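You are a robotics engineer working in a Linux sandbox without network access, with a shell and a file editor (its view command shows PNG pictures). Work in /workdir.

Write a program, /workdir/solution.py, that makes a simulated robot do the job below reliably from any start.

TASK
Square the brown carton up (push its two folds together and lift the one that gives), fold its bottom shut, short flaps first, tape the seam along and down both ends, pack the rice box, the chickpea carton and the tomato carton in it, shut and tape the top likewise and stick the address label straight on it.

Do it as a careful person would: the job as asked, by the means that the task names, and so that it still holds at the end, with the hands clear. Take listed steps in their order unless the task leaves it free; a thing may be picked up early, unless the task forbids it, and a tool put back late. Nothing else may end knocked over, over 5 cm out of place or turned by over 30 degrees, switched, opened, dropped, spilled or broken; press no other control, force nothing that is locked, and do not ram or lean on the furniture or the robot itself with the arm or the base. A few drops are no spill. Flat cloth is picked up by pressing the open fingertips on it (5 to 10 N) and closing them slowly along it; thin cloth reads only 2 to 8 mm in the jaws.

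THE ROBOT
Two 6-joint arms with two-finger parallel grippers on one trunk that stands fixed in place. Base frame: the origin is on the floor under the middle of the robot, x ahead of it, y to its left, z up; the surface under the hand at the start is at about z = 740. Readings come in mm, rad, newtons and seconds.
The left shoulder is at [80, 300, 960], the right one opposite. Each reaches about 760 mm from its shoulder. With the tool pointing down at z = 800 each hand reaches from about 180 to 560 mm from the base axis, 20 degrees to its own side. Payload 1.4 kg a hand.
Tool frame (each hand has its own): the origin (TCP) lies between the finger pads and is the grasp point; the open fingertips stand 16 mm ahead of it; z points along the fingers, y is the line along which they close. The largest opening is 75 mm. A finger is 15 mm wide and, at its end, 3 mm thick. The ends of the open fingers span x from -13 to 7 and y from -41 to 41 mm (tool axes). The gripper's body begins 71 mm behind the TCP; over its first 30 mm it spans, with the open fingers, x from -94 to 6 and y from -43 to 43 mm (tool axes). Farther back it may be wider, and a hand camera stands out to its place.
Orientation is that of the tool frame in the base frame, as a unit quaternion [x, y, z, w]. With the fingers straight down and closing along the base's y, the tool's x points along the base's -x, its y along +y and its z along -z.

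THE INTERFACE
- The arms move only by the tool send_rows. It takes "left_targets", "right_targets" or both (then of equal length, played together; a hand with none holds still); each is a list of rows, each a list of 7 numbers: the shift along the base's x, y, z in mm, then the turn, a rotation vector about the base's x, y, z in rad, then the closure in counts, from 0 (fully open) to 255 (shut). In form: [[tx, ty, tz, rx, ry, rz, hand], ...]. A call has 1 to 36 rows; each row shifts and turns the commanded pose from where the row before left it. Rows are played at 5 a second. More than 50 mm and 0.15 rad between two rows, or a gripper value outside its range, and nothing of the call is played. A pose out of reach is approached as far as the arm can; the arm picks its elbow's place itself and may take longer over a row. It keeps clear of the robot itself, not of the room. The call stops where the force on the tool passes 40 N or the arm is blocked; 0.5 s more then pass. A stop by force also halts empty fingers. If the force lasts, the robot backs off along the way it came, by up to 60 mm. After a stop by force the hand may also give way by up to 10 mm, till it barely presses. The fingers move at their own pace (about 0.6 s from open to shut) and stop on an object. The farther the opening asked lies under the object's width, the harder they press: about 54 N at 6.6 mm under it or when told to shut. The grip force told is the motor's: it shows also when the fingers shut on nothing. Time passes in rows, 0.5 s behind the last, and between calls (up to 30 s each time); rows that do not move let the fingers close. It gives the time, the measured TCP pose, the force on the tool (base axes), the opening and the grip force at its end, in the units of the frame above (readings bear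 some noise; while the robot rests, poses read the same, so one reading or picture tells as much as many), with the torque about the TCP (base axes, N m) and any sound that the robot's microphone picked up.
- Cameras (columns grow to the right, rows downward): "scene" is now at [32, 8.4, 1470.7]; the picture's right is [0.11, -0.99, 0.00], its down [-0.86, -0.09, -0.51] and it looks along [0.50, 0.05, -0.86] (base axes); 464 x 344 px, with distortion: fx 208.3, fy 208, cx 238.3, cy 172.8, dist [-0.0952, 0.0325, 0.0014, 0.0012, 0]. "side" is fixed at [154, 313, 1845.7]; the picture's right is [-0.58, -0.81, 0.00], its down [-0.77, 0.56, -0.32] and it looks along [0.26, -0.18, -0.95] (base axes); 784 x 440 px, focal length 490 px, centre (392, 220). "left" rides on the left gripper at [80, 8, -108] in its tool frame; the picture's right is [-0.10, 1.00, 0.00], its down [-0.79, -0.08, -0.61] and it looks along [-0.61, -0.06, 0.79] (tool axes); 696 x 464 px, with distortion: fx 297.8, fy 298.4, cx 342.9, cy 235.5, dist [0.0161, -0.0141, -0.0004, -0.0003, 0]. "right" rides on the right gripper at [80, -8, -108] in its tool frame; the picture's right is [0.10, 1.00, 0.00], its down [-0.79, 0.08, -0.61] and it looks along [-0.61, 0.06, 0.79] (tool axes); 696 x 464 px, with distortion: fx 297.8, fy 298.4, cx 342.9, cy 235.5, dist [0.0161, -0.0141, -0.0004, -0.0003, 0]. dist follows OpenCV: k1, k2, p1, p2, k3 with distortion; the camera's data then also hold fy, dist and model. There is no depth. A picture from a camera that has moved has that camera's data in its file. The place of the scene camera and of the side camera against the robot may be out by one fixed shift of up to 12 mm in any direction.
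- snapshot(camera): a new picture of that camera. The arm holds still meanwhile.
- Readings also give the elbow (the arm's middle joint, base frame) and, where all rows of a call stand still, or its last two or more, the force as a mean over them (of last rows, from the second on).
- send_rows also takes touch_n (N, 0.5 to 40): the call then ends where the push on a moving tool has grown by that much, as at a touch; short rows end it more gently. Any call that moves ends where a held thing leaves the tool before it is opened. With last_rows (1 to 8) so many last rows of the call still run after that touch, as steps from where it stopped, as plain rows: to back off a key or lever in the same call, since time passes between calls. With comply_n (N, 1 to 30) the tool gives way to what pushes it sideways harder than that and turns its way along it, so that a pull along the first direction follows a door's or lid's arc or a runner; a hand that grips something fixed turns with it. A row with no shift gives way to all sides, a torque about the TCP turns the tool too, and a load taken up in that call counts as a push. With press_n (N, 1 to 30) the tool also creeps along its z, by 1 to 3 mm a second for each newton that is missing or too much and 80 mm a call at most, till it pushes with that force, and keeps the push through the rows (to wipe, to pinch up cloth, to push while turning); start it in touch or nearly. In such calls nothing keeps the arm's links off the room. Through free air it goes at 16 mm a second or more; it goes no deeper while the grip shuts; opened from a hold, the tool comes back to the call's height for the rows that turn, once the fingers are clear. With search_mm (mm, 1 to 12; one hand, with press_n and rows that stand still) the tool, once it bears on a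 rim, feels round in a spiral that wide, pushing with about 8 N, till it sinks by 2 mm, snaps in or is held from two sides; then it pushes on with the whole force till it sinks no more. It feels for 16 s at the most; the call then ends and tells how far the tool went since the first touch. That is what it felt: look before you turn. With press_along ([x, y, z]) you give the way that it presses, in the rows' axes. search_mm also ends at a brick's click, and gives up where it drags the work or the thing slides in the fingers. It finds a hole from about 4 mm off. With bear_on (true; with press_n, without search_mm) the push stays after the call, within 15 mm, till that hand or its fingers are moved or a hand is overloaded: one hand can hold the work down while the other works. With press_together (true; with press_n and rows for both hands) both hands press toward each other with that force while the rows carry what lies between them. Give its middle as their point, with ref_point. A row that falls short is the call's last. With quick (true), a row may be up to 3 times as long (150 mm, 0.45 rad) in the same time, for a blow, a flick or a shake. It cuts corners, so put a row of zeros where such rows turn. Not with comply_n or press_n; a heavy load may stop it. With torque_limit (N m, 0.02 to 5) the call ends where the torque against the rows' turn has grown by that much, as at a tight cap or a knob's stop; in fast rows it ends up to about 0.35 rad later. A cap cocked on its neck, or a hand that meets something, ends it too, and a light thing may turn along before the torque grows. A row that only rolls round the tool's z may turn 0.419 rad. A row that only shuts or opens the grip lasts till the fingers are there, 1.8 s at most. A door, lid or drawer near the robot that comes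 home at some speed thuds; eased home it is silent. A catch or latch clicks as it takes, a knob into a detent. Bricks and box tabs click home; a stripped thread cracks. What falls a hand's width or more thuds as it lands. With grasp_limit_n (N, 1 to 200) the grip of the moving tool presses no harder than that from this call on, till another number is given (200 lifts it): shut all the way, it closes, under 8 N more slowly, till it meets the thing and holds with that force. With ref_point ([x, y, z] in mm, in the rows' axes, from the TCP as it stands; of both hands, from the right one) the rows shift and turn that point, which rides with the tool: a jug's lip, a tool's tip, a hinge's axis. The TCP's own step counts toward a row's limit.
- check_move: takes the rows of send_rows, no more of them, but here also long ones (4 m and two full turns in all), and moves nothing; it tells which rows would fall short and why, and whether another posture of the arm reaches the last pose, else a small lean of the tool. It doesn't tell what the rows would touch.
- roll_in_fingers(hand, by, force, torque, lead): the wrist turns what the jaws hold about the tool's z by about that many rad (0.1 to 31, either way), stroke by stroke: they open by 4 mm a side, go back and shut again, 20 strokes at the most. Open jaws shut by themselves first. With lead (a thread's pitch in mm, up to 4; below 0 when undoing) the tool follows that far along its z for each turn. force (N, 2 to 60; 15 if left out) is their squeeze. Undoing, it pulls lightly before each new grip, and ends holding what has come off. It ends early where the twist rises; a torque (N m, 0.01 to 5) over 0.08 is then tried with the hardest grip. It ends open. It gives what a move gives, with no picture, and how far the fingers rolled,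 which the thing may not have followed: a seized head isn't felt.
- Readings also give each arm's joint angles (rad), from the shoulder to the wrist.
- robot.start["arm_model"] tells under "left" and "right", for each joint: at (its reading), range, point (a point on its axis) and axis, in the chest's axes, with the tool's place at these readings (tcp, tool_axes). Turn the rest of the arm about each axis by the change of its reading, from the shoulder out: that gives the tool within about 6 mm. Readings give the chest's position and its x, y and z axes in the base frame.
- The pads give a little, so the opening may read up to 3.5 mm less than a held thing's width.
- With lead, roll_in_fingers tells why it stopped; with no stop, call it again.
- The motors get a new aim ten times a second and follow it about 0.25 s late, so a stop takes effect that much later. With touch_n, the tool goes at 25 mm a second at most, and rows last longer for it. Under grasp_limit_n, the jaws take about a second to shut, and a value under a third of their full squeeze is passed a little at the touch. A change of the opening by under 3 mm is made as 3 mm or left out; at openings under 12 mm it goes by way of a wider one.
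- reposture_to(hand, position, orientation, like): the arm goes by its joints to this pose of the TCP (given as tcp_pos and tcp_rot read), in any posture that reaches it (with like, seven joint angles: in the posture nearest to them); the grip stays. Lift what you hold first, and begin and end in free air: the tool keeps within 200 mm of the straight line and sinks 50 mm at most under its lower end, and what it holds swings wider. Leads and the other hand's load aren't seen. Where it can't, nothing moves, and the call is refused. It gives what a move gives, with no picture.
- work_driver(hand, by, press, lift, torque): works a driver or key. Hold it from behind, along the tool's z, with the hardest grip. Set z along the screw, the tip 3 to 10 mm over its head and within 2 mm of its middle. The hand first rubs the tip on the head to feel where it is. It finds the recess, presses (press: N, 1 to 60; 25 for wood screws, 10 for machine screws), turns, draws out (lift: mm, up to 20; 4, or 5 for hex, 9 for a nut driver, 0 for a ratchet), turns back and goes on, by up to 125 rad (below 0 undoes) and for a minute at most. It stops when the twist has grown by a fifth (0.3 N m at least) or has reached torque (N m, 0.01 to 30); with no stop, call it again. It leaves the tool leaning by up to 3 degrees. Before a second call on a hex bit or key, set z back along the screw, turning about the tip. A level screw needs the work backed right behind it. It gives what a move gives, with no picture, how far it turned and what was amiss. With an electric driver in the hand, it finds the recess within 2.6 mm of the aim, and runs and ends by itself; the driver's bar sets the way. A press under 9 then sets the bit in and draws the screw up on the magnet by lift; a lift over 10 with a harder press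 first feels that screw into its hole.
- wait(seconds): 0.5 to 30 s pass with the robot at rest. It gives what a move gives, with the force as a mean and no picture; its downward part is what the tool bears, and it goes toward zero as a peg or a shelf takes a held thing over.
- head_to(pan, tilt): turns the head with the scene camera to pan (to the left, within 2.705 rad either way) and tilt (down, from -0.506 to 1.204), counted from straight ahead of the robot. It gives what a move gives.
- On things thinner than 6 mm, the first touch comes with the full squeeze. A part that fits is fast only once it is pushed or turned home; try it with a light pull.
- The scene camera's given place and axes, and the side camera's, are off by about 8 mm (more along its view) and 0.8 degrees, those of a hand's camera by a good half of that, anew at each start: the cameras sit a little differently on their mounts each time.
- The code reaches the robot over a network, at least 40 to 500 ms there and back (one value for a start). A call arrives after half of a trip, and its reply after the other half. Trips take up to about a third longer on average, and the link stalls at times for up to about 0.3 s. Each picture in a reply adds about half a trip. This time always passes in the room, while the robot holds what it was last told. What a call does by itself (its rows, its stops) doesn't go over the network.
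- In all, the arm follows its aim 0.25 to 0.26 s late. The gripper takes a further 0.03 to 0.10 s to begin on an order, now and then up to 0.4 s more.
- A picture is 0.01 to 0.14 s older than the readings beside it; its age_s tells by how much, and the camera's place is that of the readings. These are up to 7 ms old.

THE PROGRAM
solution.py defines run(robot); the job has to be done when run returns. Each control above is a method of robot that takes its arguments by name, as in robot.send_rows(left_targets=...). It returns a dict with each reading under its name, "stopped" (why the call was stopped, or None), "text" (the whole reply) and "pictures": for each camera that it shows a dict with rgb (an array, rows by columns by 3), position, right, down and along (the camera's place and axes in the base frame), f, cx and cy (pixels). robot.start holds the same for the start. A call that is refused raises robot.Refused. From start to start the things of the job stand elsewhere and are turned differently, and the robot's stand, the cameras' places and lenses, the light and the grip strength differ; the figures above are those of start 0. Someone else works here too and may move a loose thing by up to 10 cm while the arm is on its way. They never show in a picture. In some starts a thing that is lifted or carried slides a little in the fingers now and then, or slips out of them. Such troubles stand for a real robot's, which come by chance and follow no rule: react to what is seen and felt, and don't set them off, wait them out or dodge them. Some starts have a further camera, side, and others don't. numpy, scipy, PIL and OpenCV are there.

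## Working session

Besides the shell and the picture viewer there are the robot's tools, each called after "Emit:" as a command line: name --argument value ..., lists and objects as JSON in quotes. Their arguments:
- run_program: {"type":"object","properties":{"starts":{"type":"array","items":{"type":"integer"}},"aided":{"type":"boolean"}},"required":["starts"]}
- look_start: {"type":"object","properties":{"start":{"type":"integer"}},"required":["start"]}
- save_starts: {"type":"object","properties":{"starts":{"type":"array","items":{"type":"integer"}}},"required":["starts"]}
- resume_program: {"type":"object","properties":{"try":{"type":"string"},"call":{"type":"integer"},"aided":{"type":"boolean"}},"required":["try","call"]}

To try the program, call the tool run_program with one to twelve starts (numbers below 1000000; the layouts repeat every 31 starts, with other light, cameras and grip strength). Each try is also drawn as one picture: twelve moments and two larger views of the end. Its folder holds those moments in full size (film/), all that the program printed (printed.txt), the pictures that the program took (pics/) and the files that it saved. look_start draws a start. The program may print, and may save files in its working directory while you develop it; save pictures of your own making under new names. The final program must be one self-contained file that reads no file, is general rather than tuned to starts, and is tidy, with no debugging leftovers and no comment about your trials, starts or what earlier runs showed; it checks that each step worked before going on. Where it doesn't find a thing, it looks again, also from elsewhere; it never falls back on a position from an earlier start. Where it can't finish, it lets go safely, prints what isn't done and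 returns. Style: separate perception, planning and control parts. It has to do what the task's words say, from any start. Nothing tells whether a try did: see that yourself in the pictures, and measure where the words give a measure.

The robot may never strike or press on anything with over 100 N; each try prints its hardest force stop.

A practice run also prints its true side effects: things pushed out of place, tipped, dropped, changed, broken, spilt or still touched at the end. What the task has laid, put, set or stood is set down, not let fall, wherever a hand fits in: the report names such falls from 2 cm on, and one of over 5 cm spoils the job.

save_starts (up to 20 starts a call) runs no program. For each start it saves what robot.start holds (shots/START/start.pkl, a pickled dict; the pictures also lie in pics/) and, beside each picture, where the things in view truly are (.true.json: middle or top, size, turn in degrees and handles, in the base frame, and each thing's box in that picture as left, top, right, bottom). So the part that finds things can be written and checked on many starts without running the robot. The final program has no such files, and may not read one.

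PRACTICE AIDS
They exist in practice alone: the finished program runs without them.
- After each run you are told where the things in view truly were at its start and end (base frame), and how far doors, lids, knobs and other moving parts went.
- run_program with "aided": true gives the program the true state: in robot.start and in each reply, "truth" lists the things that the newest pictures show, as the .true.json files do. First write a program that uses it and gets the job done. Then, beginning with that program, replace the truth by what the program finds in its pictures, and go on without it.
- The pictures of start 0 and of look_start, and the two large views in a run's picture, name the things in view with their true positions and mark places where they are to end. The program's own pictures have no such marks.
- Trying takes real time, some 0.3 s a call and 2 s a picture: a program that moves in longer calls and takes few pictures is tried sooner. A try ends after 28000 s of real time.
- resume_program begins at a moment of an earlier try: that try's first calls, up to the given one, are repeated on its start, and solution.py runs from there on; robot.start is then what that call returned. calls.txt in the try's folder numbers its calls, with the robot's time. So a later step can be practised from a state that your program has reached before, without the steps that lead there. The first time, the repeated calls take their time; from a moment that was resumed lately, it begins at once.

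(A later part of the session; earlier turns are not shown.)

```bash
cd /workdir; cat src/20_control.py; sed -n 1,110p src/12_things.py
```

```text
# ---------------------------------------------------------------- control

class Hands:
    """Plays paths on both arms. A waypoint is a pose, with a list of (force, tool point) if the tool is to push."""

    def __init__(self, robot, room):
        self.robot, self.room = robot, room
        self.read = robot.start
        self.aim = {h: self.pose(h) for h in HANDS}
        self.goal = dict(self.aim)
        self.closure = {h: 0 for h in HANDS}
        self.weight = {h: [] for h in HANDS}
        self.held = {h: NOTHING for h in HANDS}

    def load(self, hand, spheres=NOTHING, weight=()):
        """Tells what a hand holds: its spheres and its (force, point) in the tool frame."""
        self.held[hand], self.weight[hand] = spheres, list(weight)

    def pose(self, hand):
        return (np.array(self.read[hand + "_tcp_pos"], float),
                Rot.from_quat(self.read[hand + "_tcp_rot"]).as_matrix())

    def tip(self, hand):
        return compose(self.pose(hand), (TIP, np.eye(3)))[0]

    def span(self):
        return np.linalg.norm(self.tip("left") - self.tip("right"))

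    def force(self, hand):  # DEV
        return np.array(self.read[hand + "_ft_force"], float)  # DEV

    def opening(self, hand):
        return float(self.read[hand + "_opening"])

    def heard(self):
        """The sounds of the last call."""
        return " ".join(line[6:] for line in self.read["text"].splitlines() if line.startswith("heard"))

    def set_opening(self, hand, mm):
        """The opening that the next rows of this hand ask for."""
        self.closure[hand] = int(np.clip(round(255 * (1 - mm / 75.0)), 0, 255))

    def command(self, hand, waypoint):
        return ARM[hand].pushing(*waypoint[:2], self.weight[hand] + (waypoint[2] if len(waypoint) > 2 else []))

    def rows(self, paths, speed, spin):
        """Rows for each hand; the hands pass their waypoints together."""
        rows = {h: [] for h in paths}
        at = {h: self.aim[h] for h in paths}
        for k in range(max(len(p) for p in paths.values())):
            steps = {}
            for h, path in paths.items():
                p, R = self.command(h, path[min(k, len(path) - 1)])
                steps[h] = np.concatenate([p - at[h][0], rotvec(R @ at[h][1].T)])
                at[h] = p, R
            n = max(max(np.linalg.norm(s[:3]) / min(speed / 5, 48), np.linalg.norm(s[3:]) / min(spin / 5, 0.145))
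                    for s in steps.values())
            n = max(1, int(np.ceil(n - 1e-6)))
            for h, s in steps.items():
                rows[h] += [s / n] * n
        return rows

    def send(self, rows, **options):
        """One call of the robot. True if all rows were played."""
        self.read = self.robot.send_rows(**options, **{
            h + "_targets": [[float(x) for x in row] + [self.closure[h]] for row in r] for h, r in rows.items()})
        ended = bool(self.read["stopped"]) or "out of reach" in self.read["text"]
        for h, r in rows.items():
            if ended or "press_n" in options:
                self.aim[h] = self.goal[h] = self.pose(h)
            else:
                for row in r:
                    self.aim[h] = self.aim[h][0] + row[:3], Rot.from_rotvec(row[3:]).as_matrix() @ self.aim[h][1]
        self.trace(rows)  # DEV
        for h in HANDS:
            if len(self.held[h]) and (self.opening(h) < 12 or "left the tool" in self.read["text"]):
                self.load(h)
                raise Dropped("the %s hand lost what it held" % h)
        return not ended

    def play(self, paths, speed=200.0, spin=0.7, rest=0, **options):
        """Moves the hands through their waypoints. True if they went all the way."""
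        rows = {h: r + [np.zeros(6)] * rest for h, r in self.rows(paths, speed, spin).items()}
        self.goal.update({h: path[-1][:2] for h, path in paths.items()})
        return all(self.send({h: r[first:first + 36] for h, r in rows.items()}, **options)
                   for first in range(0, len(next(iter(rows.values()))), 36))

    def carry(self, poses, tool_for, force, slack):
        """Both hands press on what is between them and take it through these poses, one to a row.
        False if they come closer by the slack: then it has left them."""
        spans = []
        for part in [poses[:1] * 8] + [poses[k:k + 5] for k in range(0, len(poses) - 1, 4)]:
            rows = {}
            for h in HANDS:
                way = [compose(tool_for(h, pose), compose(inverse(tool_for(h, part[0])), part[0])) for pose in part]
                rows[h] = [np.concatenate([b[0] - a[0], rotvec(b[1] @ a[1].T)]) for a, b in zip(way, way[1:])]
            middle = part[0][0] - self.pose("right")[0]
            through = self.send(rows, press_n=force, press_together=True, ref_point=middle.tolist())
            spans.append(self.span())
            self.tilt(part)  # DEV
            if not through or spans[-1] < max(spans[-3:]) - slack:
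                print('   SLIP', np.array(spans))  # DEV
                return False
        print('   spans', np.array(spans).round().astype(int))  # DEV
        return True

    def go(self, hand, *waypoints, **options):
        return self.play({hand: list(waypoints)}, **options)

    def shift(self, hand, d, **options):
        return self.go(hand, (self.goal[hand][0] + d, self.goal[hand][1]), **options)

    def bear(self, hand, pose, force):
        """Presses the fingertips down on what lies at about that pose, whatever its height."""
        for _ in range(2):
            self.go(hand, pressed(pose, force), speed=60, rest=1)
            pose = raised(pose, self.tip(hand)[2] - (pose[0] + pose[1] @ TIP)[2])

    def grip(self, hand, mm, rest=3, **options):
        """Opens or shuts the fingers where they are; gives the opening."""
        self.set_opening(hand, mm)
        self.send({hand: [np.zeros(6)] * (rest + 1)}, **options)
        return self.opening(hand)

    def settle(self, *hands):
        """In free air: lets the next rows make up what the tool lies off its goal."""
        for h in hands:
            self.aim[h] = self.command(h, self.pose(h))

    def trim(self, hand, normal):
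        """In touch: lets the next rows make up what the tool lies off its goal, but for the way along the normal."""
        (p, R), (aim_p, aim_R), (goal_p, goal_R) = self.pose(hand), self.aim[hand], self.goal[hand]
        off = p - goal_p
        self.aim[hand] = aim_p + off - normal * (off @ normal), R @ goal_R.T @ aim_R

    def spheres(self, hand):
        return spheres_at(hand, [self.pose(hand)], self.opening(hand), self.held[hand])[0]

    def move(self, hand, pose, *without):
        """Takes a hand to a pose on a path that is clear of the room, but for the named things."""
        other = HANDS[hand == "left"]
        opening = max(self.opening(hand), 75 * (1 - self.closure[hand] / 255))
        for _ in range(2):
            q = route(hand, ARM[hand].joints(self.pose(hand)), ARM[hand].joints(pose), opening, self.held[hand],
                      self.room.boxes(*without), self.spheres(other))
            if q is None:
                raise Failure("no free way for the %s hand" % hand)
            through = self.play({hand: thinned(list(zip(*ARM[hand].place(q[:-1]))) + [pose])}, speed=240.0)
            self.settle(hand)
            if through or np.linalg.norm(self.pose(hand)[0] - pose[0]) < 12:
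                self.goal[hand] = pose
                return
        raise Failure("the %s hand was held up on its way" % hand)

    def picture(self, camera):
        reply = self.robot.snapshot(camera=camera)
        self.seen(camera, reply)  # DEV
        return reply["pictures"][camera]


def thinned(poses):
    """Leaves out poses that are less than a row apart."""
    kept = [poses[0]]
    for pose, after in zip(poses[1:], poses[2:]):
        if np.linalg.norm(after[0] - kept[-1][0]) > 46 or np.linalg.norm(rotvec(after[1] @ kept[-1][1].T)) > 0.135:
            kept.append(pose)
    return kept + poses[1:][-1:]


# ---------------------------------------------------------------- planning: the things of the job

RICE, CHICKPEA, TOMATO, GUN, FEEDER = "rice box", "chickpea carton", "tomato carton", "tape gun", "label feeder"
ITEMS = {RICE: (135, 56, 40), CHICKPEA: (125, 56, 42), TOMATO: (95, 54, 38)}
HAND_FOR = {RICE: "left", CHICKPEA: "left", TOMATO: "right", GUN: "right"}

# The gun's frame, as it lies: x to its nose, z up, the origin in the middle of its outline.
GUN_PARTS = [Box((-89, -17, 0), (128, 26, 36)), Box((36, 7.5, 0), (104, 104, 58)), Box((112, -30, 0), (82, 62, 58))]
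GUN_HEIGHT, GUN_WEIGHT, GUN_MASS_CENTRE = 29.0, 4.4, vec(20, 0, 0)
ROLLER, ROLLER_RADIUS = vec(141.5, -50.5, 0), 12.0

# The feeder in the frame of the label that lies on it: y away from the label's free end.
LABEL = (76.0, 114.0)
FEEDER_HEIGHT = 75.0
FEEDER_PARTS = [Box((0, 26, -37.5), (120, 118, 75)), Box((0, 0, 0), LABEL + (3,))]


class Carton:
    """The carton's measures and where it is. Its frame: x along the seams, y from its top to its bottom."""
    LENGTH, WIDTH, BOARD, FLAP = 240.0, 170.0, 3.5, 85.0
    SHORT_HINGE, LONG_HINGE, END = 47.0, 50.5, 123.5

    SPREAD, CREASED, BENT, FOLDED = -48.0, 92.0, 40.0, 50.0  # the angles to which flaps spring back

    def __init__(self, xy, psi, tip=0, flat=False, shut=0, short=0.0, long=(0.0, 0.0), skew=0.0):
        """psi: heading of its x. tip: 0, 180 or 360 on a side, 90 bottom up, 270 upright. shut: how many ends are taped.
        short, long: how far the upper flaps are folded in, of the long ones the near one first.
        skew: how far the end walls are out of square, as they can be till a flap is folded."""
        self.psi, self.tip, self.flat, self.shut, self.short, self.long = psi, tip, flat, shut, short, long
        self.limp = not (flat or shut or short)
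        self.skew = skew * self.limp
        self.folded, self.open = min(long) > 0, (tip, shut) in ((90, 0), (270, 1))
        self.left = turn(EZ, psi)[:, 0]
        self.ahead = np.cross(self.left, EZ)
        self.axes = turn(EZ, psi) @ turn(EX, tip)
        flaps = [self.BOARD / 2 if shut > k else 68.0 if self.folded and shut == k else self.FLAP for k in (0, 1)]
        bottom, top = self.LONG_HINGE + vec(*flaps)
        if flat:
            self.local = Box((-self.WIDTH / 2, 0, 0), (self.LENGTH + self.WIDTH, bottom + top, 14))
        else:
            self.local = Box((0, (bottom - top) / 2, 0),
                             (self.LENGTH + 2 * self.BOARD, bottom + top, self.WIDTH + 2 * self.BOARD))
        self.centre = vec(xy[0], xy[1], TABLE - np.min(self.local.corners() @ self.axes[2]))
        self.pose = self.centre, self.axes
        self.box = self.local.moved(self.pose)
        self.rim = self.centre[2] + self.LONG_HINGE + self.BOARD / 2  # the upper face when it stands shut

    def but(self, **changes):
        return Carton(**{**dict(xy=self.centre, psi=self.psi, tip=self.tip, flat=self.flat, shut=self.shut,
                                short=self.short, long=self.long, skew=self.skew), **changes})

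    def taped(self):
        return self.but(shut=1 if self.tip == 90 else 2, short=0.0, long=(0.0, 0.0))

    def untaped(self):
        return self.but(shut=0 if self.tip == 90 else 1, short=self.CREASED, long=(self.FOLDED,) * 2)

    def other_ways_up(self):
        return [self.but(tip=tip) for tip in ((90, 180, 270, 360) if self.shut else (0, 90)) if tip != self.tip]

    def with_long_flap(self, away, angle):
        return self.but(long=(self.long[0], angle) if away > 0 else (angle, self.long[1]))

    def distance(self, other):
        """How far a corner lies at most from that of the carton in another place."""
        return np.linalg.norm(self.box.corners() - other.box.corners(), axis=1).max()

    def point(self, left, ahead, height):
        """A point by its offsets from the carton's middle and its height in the base frame."""
        return self.centre * vec(1, 1, 0) + self.left * left + self.ahead * ahead + EZ * height

    def offsets(self, point):
        """How far a point lies to the left of the middle of the upper face, ahead of it and over it."""
        d = point - self.point(0, 0, self.rim)
        return vec(d @ self.left, d @ self.ahead, d[2])

    def parts(self):
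        overhang = Box(self.box.centre - self.left * self.overhang(self.WIDTH), 2 * self.box.half, self.box.axes)
        return [self.box] + [overhang] * (self.tip == 0) + [self.short_flap(side, self.short) for side in (1, -1) if self.short < 0]

    def overhang(self, height):
        """How far it leans out to the right at a height, while it lies on its side."""
        return max(height * np.sin(np.radians(self.skew)), 0.0) * (self.tip == 0)

    def solids(self):
        """The corners of its convex parts."""
        if self.flat:
            return [Box(self.point(-self.WIDTH / 2, 0, TABLE + 4), (2 * self.local.half[0] + 3, 2 * self.local.half[1], 8), self.psi).corners()]
        if self.open and not self.limp:
            flaps = [self.short_flap(side, self.short) for side in (1, -1)] + list(map(self.long_flap, (-1, 1), self.long))
            return [part.corners() for part in [self.body()] + flaps]
        corners = self.local.corners()
        corners = corners + (corners[:, 2:] + self.local.half[2] * (self.tip == 0)) * (turn(EY, -self.skew) @ EZ - EZ)
        return [corners @ self.axes.T + self.centre]

    def body(self):
        """All of the standing carton that is below its upper flaps."""
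        height = self.rim - TABLE
        return Box(self.point(0, 0, TABLE + height / 2), 2 * self.local.half * vec(1, 0, 0) + vec(0, self.WIDTH + 7, height), self.psi)

    def inside(self):
        return Box(self.point(0, 0, TABLE + 30), (self.LENGTH, self.WIDTH, 50), self.psi)

    def on_long_flap(self, away, angle, along, out):
        """A point of the upper far (away = 1) or near (away = -1) long flap when that is folded in by the angle."""
        up = EZ * np.cos(np.radians(angle)) - self.ahead * away * np.sin(np.radians(angle))
        return self.point(along, away * self.WIDTH / 2, self.rim - self.BOARD / 2) + up * out
```

```bash
cd /workdir; sed -n 1,60p src/15_plans.py; echo ......; sed -n 345,470p src/15_plans.py; cat dev.py | head -150
```

```text
# ---------------------------------------------------------------- planning: grasps, places and paths

def fitness(hand, poses, opening, boxes, held=NOTHING):
    """1 for poses well within reach and clear of the boxes, 0 or less for those that are not."""
    margin = reach(hand, poses) / 0.2
    if margin <= 0:
        return margin
    return min(1.0, margin, clearance(spheres_at(hand, poses, opening, held), boxes) / 25)


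class Plan:
    """fit: the lowest score among the choices made; the plan can be played if that is above zero.
    A plan for the carton has paths for both hands, which begin in free air with the fingers at its opening."""
    fit, opening = 1.0, 0.0

    def choose(self, candidates, score):
        top, choice = max(((score(c), c) for c in candidates), key=lambda pair: pair[0])
        self.fit = min(self.fit, top)
        return choice

    def checked(self):
        print('    plan', type(self).__name__, round(self.fit, 2))  # DEV
        if self.fit <= 0:
            raise Failure("no way found for " + type(self).__name__.lower())
        return self


def fittest(plans, enough=0.7):
    """The first plan that fits well, or else the best."""
    tried = []
    for plan in plans:
        if plan.fit >= enough:
            return plan
        tried.append(plan)
    return max(tried, key=lambda plan: plan.fit)


def between(start, goal, k):
    """The carton on its way from one place to another."""
    return start.but(xy=start.centre + (goal.centre - start.centre) * k, psi=start.psi + (goal.psi - start.psi) * k)


def leaning(hand, point, lean):
    """A tool orientation that points down, leaning away from the arm's shoulder."""
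    return turn(EZ, heading(point - ARM[hand].base)) @ turn(EY, -lean) @ frame(-EZ, EY)


def along_seam(hand, carton, tilt, lean):
    """A tool that comes from its own end of the carton, tilted from upright, with the camera outward."""
    outward = carton.left * SIDE[hand]
    return turn(carton.left, -lean) @ frame_zx(-EZ - outward * np.tan(np.radians(tilt)), outward)


def pressed(pose, force):
    """A waypoint at which the fingertips push down."""
    return pose[0], pose[1], [(-EZ * force, TIP)]


......
        return self.tools[hand]


def carrying(room, goal):
    """The limp carton needs open fingers, unless it lies on its side where they cannot reach it."""
    plans = (Standing(room, goal, slant) for slant in (0, 9, 18)) if goal.limp else ()
    return fittest(itertools.chain(plans, [Carrying(room, goal)] if goal.tip == 0 or not goal.limp else ()), 0.1)


class Workplace(Plan):
    """A place where the flat carton can be squared and stood up, and the spheres that have to be free for that."""
    PLACES = [((x, y), psi) for y, psi in ((0, 90), (25, 95), (55, 100), (-20, 90)) for x in (472, 455, 440, 420, 400, 380)]
    ZONE = Box((480, -70, TABLE + 22), (300, 540, 44)).spheres()  # stays free for the squared carton

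    def __init__(self, room, xy, psi):
        side = self.side = Carton(xy, psi, skew=18)
        self.flat = side.but(xy=side.centre - side.left * Squaring.OUTSIDE, flat=True)
        self.standing = Carton((min(xy[0], max(435, room.edge + 92)), xy[1]), psi, tip=90)
        room = room.imagined(room.carton, GUN, *ITEMS)
        plans = Squaring(room.imagined(self.flat)), Standing(room.imagined(side), self.standing)
        lane = np.vstack([between(room.carton, self.flat, k).box.spheres() for k in (0, 0.5, 1)])
        feeder = [part.moved(room.poses[FEEDER]) for part in FEEDER_PARTS]
        self.fit = min(plans[0].fit, 1.3 * plans[1].fit, Creasing(room.imagined(self.standing), (-22, 90, 170)).fit,
                       clearance(lane, feeder) / 15 + 0.5, (xy[0] - room.edge - 70) / 20)
        sweeps = [spheres_at(hand, plans[0].sweep(hand), 0).reshape(-1, 4) for hand in HANDS] + [plans[1].spheres()]
        self.keep_clear = np.vstack([self.ZONE, lane, np.vstack(sweeps) + vec(0, 0, 0, 10)])


class Turning(Plan):
    """Where the carton stands bottom up, lies on its side and stands upright when it is turned over in two quarters."""
    PLACES = [(x, y) for y in (0, -30, -60, -90) for x in (455, 475, 435, 495, 515, 535)]

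    def __init__(self, room, xy):
        x, y = xy
        self.side = room.carton.but(xy=xy, psi=90, tip=180)
        self.first = self.side.but(xy=(max(x - 45, room.edge + 80), y), tip=90)
        self.upright = self.side.but(xy=(x - 15, y), tip=270)
        self.fit = (x - room.edge - 140) / 20
        for start, goal in ((self.first, self.side), (self.side, self.upright), (room.carton, self.first)):
            if self.fit > 0:
                self.fit = min(self.fit, Carrying(room.imagined(start), goal).fit)


# ---- flaps

def short_flap_path(hand, carton, angles, across=0.0):
    """The fingertips take a short flap through these angles."""
    return [tool_at(along_seam(hand, carton, np.interp(angle, (40, 100, 145, 175, 186), (60, 40, 22, 4, -5)), 10 - across / 5),
                    carton.on_short_flap(SIDE[hand], angle, across, 60)) for angle in angles]


class Creasing(Plan):
    """The fingertips fold both short flaps in, from the first angle to the last.
    The limp carton they meet open and flat on its end walls, and shear it square as they go: it would rather fall flat."""
    HOME = (170, 186)  # folded right against the wall, a flap springs back to level

    def __init__(self, room, angles, right_across=0.0):
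        c, self.paths = room.carton, {}
        self.opening, self.carton = 54.0 * c.limp, c.but(psi=c.psi - (c.skew + 2) * c.limp, skew=0)
        for hand, across in zip(HANDS, (0.0, right_across)):
            aside = (c.left - self.carton.left) * SIDE[hand] * c.LENGTH / 2
            self.paths[hand] = [(p + aside * np.interp(angle, (0, 35), (1, 0)), R) for angle, (p, R) in
                                zip(angles, short_flap_path(hand, self.carton, angles, across))]
        self.fit = min(fitness(hand, self.paths[hand], self.opening, room.boxes("carton")) for hand in HANDS)


class Spreading(Plan):
    """Closed fingertips bend both short flaps outward."""

    def __init__(self, room):
        c, self.carton, self.paths = room.carton, room.carton, {}
        for hand in HANDS:
            R = turn(c.ahead, -SIDE[hand] * 12) @ turn(c.left, -18) @ frame(-EZ, c.left)
            poses = [tool_at(R, c.on_short_flap(SIDE[hand], angle, 0, 62)) for angle in np.linspace(30, -102, 9)]
            self.paths[hand] = [raised(poses[0], 55)] + poses
        self.fit = min(fitness(hand, self.paths[hand], 0, room.boxes("carton")) for hand in HANDS)


class Bending(Plan):
    """The left fingers pinch the end of the near (away = -1) or far (away = 1) long flap and turn it about its hinge.
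    Pushed instead, an upright flap would tip the light carton over."""
    opening, ANGLES, DEPTH, OUT = 56.0, (0, 25, 50, 76), 24.0, 58.0

    def __init__(self, room, away):
        self.carton, self.away, boxes = room.carton, away, room.boxes("carton")

        def score(choice):
            self.tilt, self.roll = choice
            return fitness("left", [self.at(a) for a in self.ANGLES] + [self.at(0, 55), self.at(Carton.BENT, 55)],
                           self.opening, boxes) - self.tilt / 300 + self.roll / 50

        score(self.choose(itertools.product((0, 10, 20, 30), (1, -1)), score))
        self.paths = {"left": [self.at(0, 55), self.at(0)]}

    def at(self, angle, back=0.0):
        c = self.carton
        point = c.on_long_flap(self.away, angle, c.LENGTH / 2 - self.DEPTH + back, self.OUT)
        inward = unit(c.on_long_flap(self.away, angle, 0, 0) - c.on_long_flap(self.away, angle, 0, 1))
        return tool_at(frame_zx(inward * np.tan(np.radians(self.tilt)) - c.left, inward * self.roll), point)


class Folding(Plan):
    """The closed left fingertips push a long flap from an angle on till it is shut."""
    FORCE = 4.5

    def __init__(self, room, away, first=36, along=80, holding=None):
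        """holding: where the right hand holds a short flap down meanwhile."""
        c = self.carton = room.carton
        self.away, self.angles = away, np.arange(first, 91, 18)
        points = [c.on_long_flap(away, a, along, np.interp(a, (0, 36, 90), (64, 62, 54))) for a in self.angles]
        points = [points[0] - unit(self.push(first)) * gap for gap in (45, 22)] + points + [points[-1] + EZ * 75]
        boxes, opposite = room.boxes("carton"), c.long_flap(-away, c.long[away < 0])

        def path(choice):
            R = along_seam("left", c, choice[0], 0) @ turn(EX, -choice[1]) @ turn(EZ, choice[2])
            return [tool_at(R, point) for point in points]

        def score(choice):
            poses = path(choice)
            margin = reach("left", poses) / 0.3
            if margin <= 0:
                return margin
            s = spheres_at("left", poses, 0)
            palm = s[:, 2 * len(FINGER):]
            gaps = [clearance(s, boxes), clearance(s[2:], [opposite]), clearance(palm, [c.body()]),
                    *[clearance(palm[k], [c.long_flap(away, a)]) for k, a in enumerate(self.angles, 2)]]


# ---- development hooks
import pickle, os, sys
np.set_printoptions(precision=1, suppress=True, linewidth=200)
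DEV = dict(n=0, truth={}, last_truth={}, log=[])
_LOG = None
_print = print
def print(*a, **k):
    global _LOG
    if _LOG is None: _LOG = open('log.txt', 'w')
    _print(*a, **k, file=_LOG, flush=True)
def _trace(s, part):
    DEV['n'] += 1
    o = s.read
    extra = [l for l in o['text'].split('\n') if not l.startswith(('stops so far', 'clock', 'left_', 'right_', 'chest', 'head pan')) and 'joints allow' not in l]
    out = '%3d t%5.1f' % (DEV['n'], o['clock'])
    for h in part:
        p, R = s.pose(h)
        out += ' | %s %s e%s r%s F%s o%.1f' % (h[0], np.round(s.aim[h][0]).astype(int), p - s.aim[h][0], np.round(np.degrees(rotvec(R @ s.aim[h][1].T))).astype(int), np.round(s.force(h)).astype(int), s.opening(h))
    print(out.replace('  ', ' ').replace('[ ', '['), _short(' ; '.join(extra))[:300])
    DEV['log'].append((DEV['n'], {k: v for k, v in o.items() if k not in ('pictures', 'text')}, dict(s.aim), dict(s.closure)))
    if not DRY: pickle.dump(DEV['log'], open('reads.pkl', 'wb'))
def _seen(s, camera, reply):
    DEV['n'] += 1
    for t in reply.get('truth', []) or []:
        DEV['truth'][t['name']] = t
    DEV['last_truth'] = {t['name']: t for t in reply.get('truth', []) or []}
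    pic = reply['pictures'][camera]
    if DRY: return
    cv2.imwrite('p%03d_%s.jpg' % (DEV['n'], camera), pic['rgb'][:, :, ::-1] if camera in ('scene', 'side') else pic['rgb'][::-1, ::-1, ::-1], [1, 92])
    pickle.dump(dict(pic=pic, truth=DEV['last_truth'], tag=DEV.pop('tag', {}), room=room_state(s.room), held=dict(s.held), read={k: v for k, v in s.read.items() if k not in ('pictures', 'text', 'arm_model')}), open('p%03d_%s.pkl' % (DEV['n'], camera), 'wb'))
    print('%3d picture %s' % (DEV['n'], camera))
Hands.trace = _trace
Hands.seen = _seen
def _tilt(s, part):
    if DEV.get('tilts') and not DRY and abs(part[-1][1][2, 1]) > 0.02:
        s.picture('scene'); T = DEV['last_truth']; out = []
        for w in ('front', 'back'):
            a, b = (T.get('brown carton %s %s flap' % (w, e)) for e in ('top', 'bottom'))
            if a and b: d = np.array(b['pivot']) - a['pivot']; out.append(round(np.degrees(np.arctan2(d[2], -d[0]))))
        print('     tilt', out, 'h', round(part[-1][0][2] - TABLE), 'turn', round(np.degrees(np.arcsin(part[-1][1][2, 1]))), angles(T))
Hands.tilt = _tilt
def _short(t):
    import re
    t = re.sub(r'stopped in row (\d+) \((\w)\w+ hand\): the force on the tool changed by as much.*?tool got', r'TOUCH\1\2', t)
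    t = t.replace(' (the readings are from after the stop); the commanded pose is now the measured one', '').replace('the force on the tool passed its limit at', 'FORCE')
    return t.replace(' hand out of reach, approached as far as the arm can', ' OUT').replace(' (1 is at the shoulder)', '')
DRY = 'dry' in os.getcwd()
if DRY: Strip.correct = lambda *a: 0; Hands.span = lambda s: 250; Job.arrived = lambda *a: None; Hands.bear = lambda s, h, p, f: s.go(h, p); Hands.heard = lambda s: 'rip'; Squaring.span = lambda *a: 0
LOCAL = {'': ('centre', (0, 0, -86.75)), ' back wall': ('centre', (0, 0, 86.75)), ' left wall': ('centre', (121.75, 0, 0)), ' right wall': ('centre', (-121.75, 0, 0))}
for _e, _k in ((' top flap', -1), (' bottom flap', 1)):
    LOCAL.update({' front' + _e: ('pivot', (0, 50.5 * _k, -86.75)), ' back' + _e: ('pivot', (0, 50.5 * _k, 86.75)), ' left' + _e: ('pivot', (121.75, 47 * _k, 0)), ' right' + _e: ('pivot', (-121.75, 47 * _k, 0))})
def true_carton(T, c):
    """the carton c moved to where the truth has it; and the worst misfit"""
    pairs = []
    for n, (key, loc) in LOCAL.items():
        t = T.get('brown carton' + n)
        if t is None: continue
        loc = np.array(loc, float)
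        if c.flat:
            k = (loc[2] + 86.75) / 173.5; loc = vec(np.clip(loc[0], -120, 120) - 170 * k, loc[1], 0)
        pairs.append((loc, np.array(t[key])))
        if 'front' in n or 'back' in n:
            if 'flap' in n: a = np.array(t['axis']); a = a * np.sign(a @ c.left); pairs += [(loc + EX * k, np.array(t[key]) + a * k) for k in (-120, 120)]
    if len(pairs) < 2: return None, 0
    A = np.array([turn(EX, c.tip) @ a for a, b in pairs]); B = np.array([b for a, b in pairs])
    a, b = A - A.mean(0), B - B.mean(0)
    psi = np.degrees(np.arctan2(np.sum(a[:, 0] * b[:, 1] - a[:, 1] * b[:, 0]), np.sum(a[:, :2] * b[:, :2])))
    R = turn(EZ, psi); new = c.but(xy=B.mean(0) - R @ A.mean(0), psi=psi)
    return new, np.abs(new.centre + A @ R.T - B).max()
def angles(T):
    return ' '.join('%s=%d' % (''.join(w[0] for w in n.split()[2:]), t['now']) for n, t in sorted(T.items()) if 'now' in t)
EDGES = np.array([(545,368,235),(552,356,228),(528,469,284),(583,406,332),(570,358,288),(659,227,276),(680,339,320),(583,266,280),(649,341,324),(689,317,300),(538,325,228),(592,394,268),(608,245,296),(734,218,378),(542,345,276),(584,454,284),(577,229,228),(618,220,270),(504,272,288),(570,258,272),(658,221,268),(635,267,268),(674,339,336),(639,257,304),(606,314,270),(520,308,240),(564,332,232),(571,268,276),(669,275,328),(620,358,328),(629,171,284)])
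TNAME = {GUN: 'red tape gun', FEEDER: 'address label'}
def _count(s): DEV['n'] += 1
def _told(s, name, x, *a):
    t = DEV['last_truth'].get(TNAME.get(name, name)); err = ''
    if t: err = 'ERR %s %d' % (vec(x[0], x[1], x[3]) - t['centre'], wrap(x[2] - t['yaw'], 180 if name in ITEMS else 360))
    print('   saw', name[:4], np.round(x[:3]).astype(int), [round(float(v), 2) for v in a if np.isscalar(v)], err)
def _told_carton(s, c, x, score, mean, found):
    DEV['fits'] = DEV.get('fits', []) + [(c, x, score, mean, found)]
def _report(s, kind, result):
    T = DEV['last_truth']; fits = DEV.pop('fits', []); c = fits[result][0] if kind == 'C' and result is not None else max(fits, key=lambda f: f[2])[0]
    new, miss = true_carton(T, c) if T else (None, 0)
    print('   %s=%s tip %d' % (kind, result, c.tip), c.centre[:2], '%.1f' % c.psi, 'skew %d' % c.skew if c.skew else '', c.long if max(c.long) else '', ' '.join('(%d %.2f %.2f)' % f[2:] for f in fits),
          'ERR %s %.1f miss %d' % ((c.centre - new.centre)[:2], c.psi - new.psi, miss) if new else '', angles(T))
    return result
_find_carton, _carton_moved = Eyes.find_carton, Eyes.carton_moved
Eyes.find_carton = lambda s, *a: _report(s, 'C', _find_carton(s, *a))
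Eyes.carton_moved = lambda s: _report(s, 'moved', _carton_moved(s))
def _told_roller(s, carton, place, contrast):
    T = DEV['last_truth']; tr = true_roller(s.hands, carton, T) if T else None; new = true_carton(T, carton)[0] if T else None
    print('     ROLLER seen', carton.offsets(place), round(float(contrast), 2), 'true', tr, 'carton off', new and carton.offsets(new.centre)[:2], new and round(new.psi - carton.psi, 1))
def _peek(s):
    s.scene(); T = DEV['last_truth']
    if T:
        new, miss = true_carton(T, s.room.carton)
        print('   peek', new and s.room.carton.offsets(new.centre)[:2], new and round(new.psi - s.room.carton.psi, 1), 'tilt', T.get('brown carton', {}).get('tilt'), angles(T))
Eyes.count, Eyes.told, Eyes.told_carton, Eyes.told_roller, Eyes.peek = _count, _told, _told_carton, _told_roller, _peek
class DryEyes:
    def __init__(s, H, room): s.H, s.room, s.mounts, s.labelled = H, room, {}, False
    def check_hand(s, hand): pass
    def survey(s):
        T = {t['name']: t for t in s.H.robot.start['truth']}; room = s.room
        for n in list(ITEMS) + [GUN, FEEDER]: t = T[TNAME.get(n, n)]; room.poses[n] = np.array(t['centre']), turn(EZ, t['yaw'])
        room.carton = true_carton(T, Carton((0, 0), 90, flat=True))[0]
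        room.edge = float(min(EDGES, key=lambda e: np.linalg.norm(room.poses[FEEDER][0][:2] - e[:2]))[2])
        print('   edge', room.edge)
    def find(s, n): pass
    def on_table(s, n): return True
    def label_close_up(s, g): s.H.robot.width = 0; return g
    def close_up(s, hand, n, within):
        s.H.robot.width = 2 * s.room.parts(n)[0].half[1] - 1
        return s.room.poses[n]
    def share(s, hand, colour, solid): return 0.2
    def find_carton(s, *states):
        if states: s.room.carton = states[0]
        return 0
    def carton_moved(s): return False
    def find_roller(s, *a): return None
    def taped_share(s): return 1.0
    def find_label(s):
        was, s.labelled = s.labelled, True
        return 1 if was else None
    def peek(s): pass
def true_roller(H, c, T):
    g = compose(H.pose('right'), inverse(TAPING_GRASP)); t = T.get('red tape gun')
    if not t or 'handles' not in t: return None
    d = unit(np.array(t['handles'][0]) - t['centre']); d0 = unit(g[1] @ vec(-93.2, -17.6, 0)); Rt = Rot.from_rotvec(np.cross(d0, d)).as_matrix() @ g[1]
    return (true_carton(T, c)[0] or c).offsets(np.array(t['centre']) + Rt @ ROLLER)
def roller(strip, plan):
    if not DRY: print('     roller', plan.roller(strip.hands.pose('right')), 'off', plan.offset)
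if DRY: Eyes = DryEyes
def room_state(room):
    return dict(vars(room), carton=room.carton and {k: getattr(room.carton, k) for k in ('centre', 'psi', 'tip', 'flat', 'shut', 'short', 'long', 'skew')})
def load_room(room, st):
    vars(room).update(st); c = st['carton'] and dict(st['carton'])
    if c: c['tip'] = int(c['tip'])
    room.carton = c and Carton(c.pop('centre'), **c)
    return room
def mark(J, k, label=''):
    st = dict(k=k, hands={k: v for k, v in vars(J.hands).items() if k not in ('robot', 'room', 'read')}, room=room_state(J.room), holding=J.holding, gun_home=J.gun_home, packing=J.packing,
              workplace=J.workplace and (J.workplace.flat.centre, J.workplace.keep_clear, J.workplace.flat.psi), truth=DEV['truth'], eyes={k: v for k, v in vars(J.eyes).items() if k not in ('H', 'hands', 'room')})
    pickle.dump(st, open('state%03d.pkl' % DEV['n'], 'wb')); print('=== MARK', DEV['n'], 'step', k, label, 't', round(J.hands.read['clock']))
def resume(robot, run, call):
    import glob
    J = Job(robot); d = glob.glob('/workdir/runs/%s*' % run)[0]; st = pickle.load(open(d + '/state%03d.pkl' % call, 'rb'))
    vars(J.hands).update(st['hands']); load_room(J.room, st['room']); J.holding, J.gun_home, DEV['truth'] = st['holding'], st['gun_home'], st['truth']; vars(J.eyes).update(st['eyes']); J.packing = st['packing']
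    if st['workplace']: J.workplace = Workplace.__new__(Workplace); J.workplace.flat = Carton(st['workplace'][0], st['workplace'][2], flat=True); J.workplace.keep_clear = st['workplace'][1]; f = J.workplace.flat; m = f.centre + f.left * Squaring.OUTSIDE; J.workplace.side = Carton(m, f.psi, skew=18); J.workplace.standing = f.but(flat=False, tip=90, xy=(min(m[0], max(435, J.room.edge + 92)), m[1]))
```

```bash
cd /workdir; grep -n "class Squaring" -A118 src/15_plans.py; sed -n 110,135p src/12_things.py; sed -n 150,200p dev.py; cat e.py e_y.py
```

```text
189:class Squaring(Plan):
190-    """Fingertip paths that raise the flat carton: the left tip at the fold that stays down, the right at the other."""
191-    OUTSIDE, BEYOND = 25.0, 139.0
192-
193-    def __init__(self, room):
194-        self.carton = room.carton
195-        boxes = room.boxes("table", "carton")
196-
197-        def score(hand, **choice):
198-            vars(self).update(choice)
199-            return fitness(hand, self.sweep(hand), 0, boxes)
200-
201-        self.lean = self.choose((15, 20, 8), lambda c: score("left", lean=c))
202-        self.swing = self.choose(range(0, 60, 5), lambda c: score("right", swing=c))
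203-        self.paths = {hand: self.sweep(hand) for hand in HANDS}
204-
205-    def tool(self, hand, tilt):
206-        c = self.carton
207-        R = turn(c.ahead, -SIDE[hand] * tilt)
208-        R = R @ turn(c.left, -self.lean) if hand == "left" else turn(EZ, -self.swing) @ R
209-        return R @ frame(-EZ, c.left)
210-
211-    def spoke(self, angle):
212-        """The direction of the end walls when the carton is open by that angle."""
213-        return EZ * np.sin(np.radians(angle)) - self.carton.left * np.cos(np.radians(angle))
214-
215-    def fold(self, hand, angle):
216-        c = self.carton
217-        low = c.point(c.LENGTH / 2, 0, TABLE)
218-        return low if hand == "left" else low - c.left * c.LENGTH + self.spoke(angle) * c.WIDTH + EZ * c.BOARD
219-
220-    def at(self, hand, angle):
221-        tilts = (36, 36, 45, 45) if hand == "left" else (45, 55, 55, 45)
222-        return tool_at(self.tool(hand, np.interp(angle, (0, 30, 90, 120), tilts)), self.fold(hand, angle))
223-
224-    def outside(self, hand):
225-        """Where a fingertip comes down to the table."""
226-        point = self.fold(hand, 0) + self.carton.left * SIDE[hand] * self.OUTSIDE
227-        return tool_at(self.at(hand, 0)[1], vec(point[0], point[1], TABLE))
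228-
229-    def squeezing(self, hand, drift, angle, force):
230-        """A waypoint at which the fingertips push the folds together. drift: where the fold was felt, less where it was seen."""
231-        line = unit(self.fold("left", angle) - self.fold("right", angle))
232-        p, R = self.at(hand, angle)
233-        if hand == "left":
234-            return p + drift, R, [(-line * vec(1, 1, 0) * force - EZ * (2 + 0.15 * force), TIP)]
235-        return p + drift - EZ * min(angle, 6), R, [(line * force, TIP)]
236-
237-    def span(self, angle):
238-        return np.linalg.norm(self.fold("left", angle) - self.fold("right", angle))
239-
240-    def bending(self, drift, angle, force, back=0.0):
241-        """A waypoint at which the right fingertips bend the walls past square, so that they stay square."""
242-        p, R = self.at("right", angle)
243-        return p + drift + self.spoke(angle) * back, R, [(-(self.spoke(angle) + EZ) / 2 * force, TIP)]
244-
245-    def sweep(self, hand):
246-        return [raised(self.outside(hand), 60), self.outside(hand)] + \
247-               [self.at(hand, a) for a in (0, 30, 60, 90) + (() if hand == "left" else (self.BEYOND,))]
248-
249-
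250-# ---- the carton between both hands
251-
252-class Clamping(Plan):
253-    """A way of holding the carton between both hands by its end walls, and the poses of the line between them."""
254-    OUTSIDE = 26.0
255-    SLACK = 9.0  # the hands come no closer than by this while they hold it
256-
257-    def follow(self, start, goal, spot, marks):
258-        """Takes a spot (y, z) of the carton through marks: the share of the travel, the height and the hands' turn."""
259-        first, last = (c.centre + c.axes @ vec(0, *spot) - EZ * TABLE for c in (start, goal))
260-
261-        def pose(share, height, angle):
262-            return (vec(*(first + (last - first) * share)[:2], TABLE + height),
263-                    turn(EZ, start.psi + (goal.psi - start.psi) * min(share, 1)) @ turn(EX, angle))
264-
265-        marks = np.array([(0, first[2], 0), *marks, (1, last[2], marks[-1][2])])
266-        travel = start.distance(start.but(xy=start.centre + last - first, psi=goal.psi))
267-        counts = [int(np.ceil(step.max() / 14)) or 6 for step in np.abs(np.diff(marks, axis=0)) * vec(travel, 1, 2.5)]
268-        askew = 30 * abs(np.sin(np.radians(start.skew))) * (start.tip == 90)
269-        self.overhang, self.ends = {"left": askew, "right": askew + start.overhang(150)}, (pose(*marks[0]), pose(*marks[-1]))
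270-        self.way = [pose(*mark) for a, b, n in zip(marks, marks[1:], counts) for mark in np.linspace(a, b, n + 1)[1:]][:-1]
271-
272-    @property
273-    def paths(self):
274-        return {hand: [self.at(hand, self.ends[0], gap) for gap in (self.gap(hand) + 12, 8)] for hand in HANDS}
275-
276-    def at(self, hand, pose, outside=0.0):
277-        return compose(pose, tool_at(self.tool(hand, pose), EX * SIDE[hand] * (Carton.END + outside)))
278-
279-    def gap(self, hand):
280-        return self.OUTSIDE + self.overhang[hand]
281-
282-    def sweep(self, hand):
283-        return [self.at(hand, pose) for pose in self.way[::3]] + \
284-               [self.at(hand, self.ends[0], self.gap(hand)), self.at(hand, self.ends[1], self.OUTSIDE)]
285-
286-    def spheres(self):
287-        return np.vstack([spheres_at(hand, self.sweep(hand), self.opening).reshape(-1, 4) for hand in HANDS])
288-
289-
290-class Standing(Clamping):
291-    """Open fingers, flat on the end walls, keep the limp carton square while they carry it or stand it bottom up."""
292-    opening, force, SLACK = 60.0, 10.0, 17.0
293-    DIP = 11.0  # pointing further down than this, they slide on the card
294-
295-    def __init__(self, room, goal, slant=0.0):
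296-        """slant: how much less the hands are turned against the goal than the carton is."""
297-        start, boxes, self.holds = room.carton, room.boxes("carton"), {}
298-        start = start.but(psi=start.psi + np.clip(goal.psi - start.psi, -slant, slant), skew=abs(start.skew) + 1.5 * slant)
299-        cartons = [start.but(tip=tip) for tip in np.linspace(start.tip, goal.tip, 7 if goal.tip > start.tip else 2)]
300-        holds = list(itertools.product(range(85, 125, 5), (14, 20, 26)) if goal.tip > start.tip else
301-                     itertools.product(range(40, 140, 10), (14, 24, 34, 44)))
302-
303-        def hold(hand, pitch, splay):
304-            self.holds[hand] = turn(EX, pitch + start.tip) @ EZ, splay
305-            return min(0.9, fitness(hand, self.sweep(hand), self.opening, boxes)) - (splay - 14) / 100 - abs(pitch - 90) / 400
306-
307-        def score(spot):

    def on_short_flap(self, side, angle, across, out):
        """A point of the upper left (side = 1) or right (side = -1) short flap when that is folded in by the angle."""
        up = EZ * np.cos(np.radians(angle)) - self.left * side * np.sin(np.radians(angle))
        return self.point(side * self.LENGTH / 2, across, self.rim - 1.5 * self.BOARD) + up * out

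    def short_flap(self, side, angle):
        return Box(self.on_short_flap(side, angle, 0, self.FLAP / 2), (self.BOARD, self.WIDTH, self.FLAP),
                   turn(self.ahead, side * angle) @ turn(EZ, self.psi))

    def shell(self):
        """The walls and the flaps of the open carton."""
        height = 2 * self.LONG_HINGE
        return [part for k in (1, -1) for part in (
            Box(self.point(0, k * (self.WIDTH + self.BOARD) / 2, self.centre[2] + self.FLAP / 2),
                (self.LENGTH, self.BOARD, height + self.FLAP), self.psi),
            Box(self.point(k * (self.LENGTH + self.BOARD) / 2, 0, self.centre[2]), (self.BOARD, self.WIDTH, height), self.psi),
            self.short_flap(k, self.short))]

    def long_flap(self, away, angle):
        return Box(self.on_long_flap(away, angle, 0, self.FLAP / 2), (self.LENGTH, self.BOARD, self.FLAP),
                   turn(self.left, -away * angle) @ turn(EZ, self.psi))


class Room:
    """Where everything is believed to be."""
    if st['workplace']: J.workplace = Workplace.__new__(Workplace); J.workplace.flat = Carton(st['workplace'][0], st['workplace'][2], flat=True); J.workplace.keep_clear = st['workplace'][1]; f = J.workplace.flat; m = f.centre + f.left * Squaring.OUTSIDE; J.workplace.side = Carton(m, f.psi, skew=18); J.workplace.standing = f.but(flat=False, tip=90, xy=(min(m[0], max(435, J.room.edge + 92)), m[1]))
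    DEV['log'] = [x for x in pickle.load(open(d + '/reads.pkl', 'rb')) if x[0] <= call]; DEV['n'] = call
    return J, st['k']
def steps(J, first=0, last=99, tries=3):
    for k, (name, step) in list(enumerate(J.steps() + [('gun back', J.return_gun)]))[first:last + 1]:
        mark(J, k, name); J.persist(step, tries)
    mark(J, k + 1, 'end')
def run(robot):
    import traceback
    try: exp(robot)
    except BaseException: print('!!! ' + traceback.format_exc()[-700:])
def exp(robot):
    steps(Job(robot), tries=1 if DRY else 3)
def exp(robot):
    J,k=resume(robot,'088_start227',242); H,room=J.hands,J.room
    DEV['tilts']=1
    J.turning = fittest((Turning(room, xy) for xy in Turning.PLACES), 0.55).checked()
    J.tumble(Carrying, J.turning.first, J.turning.side)
```

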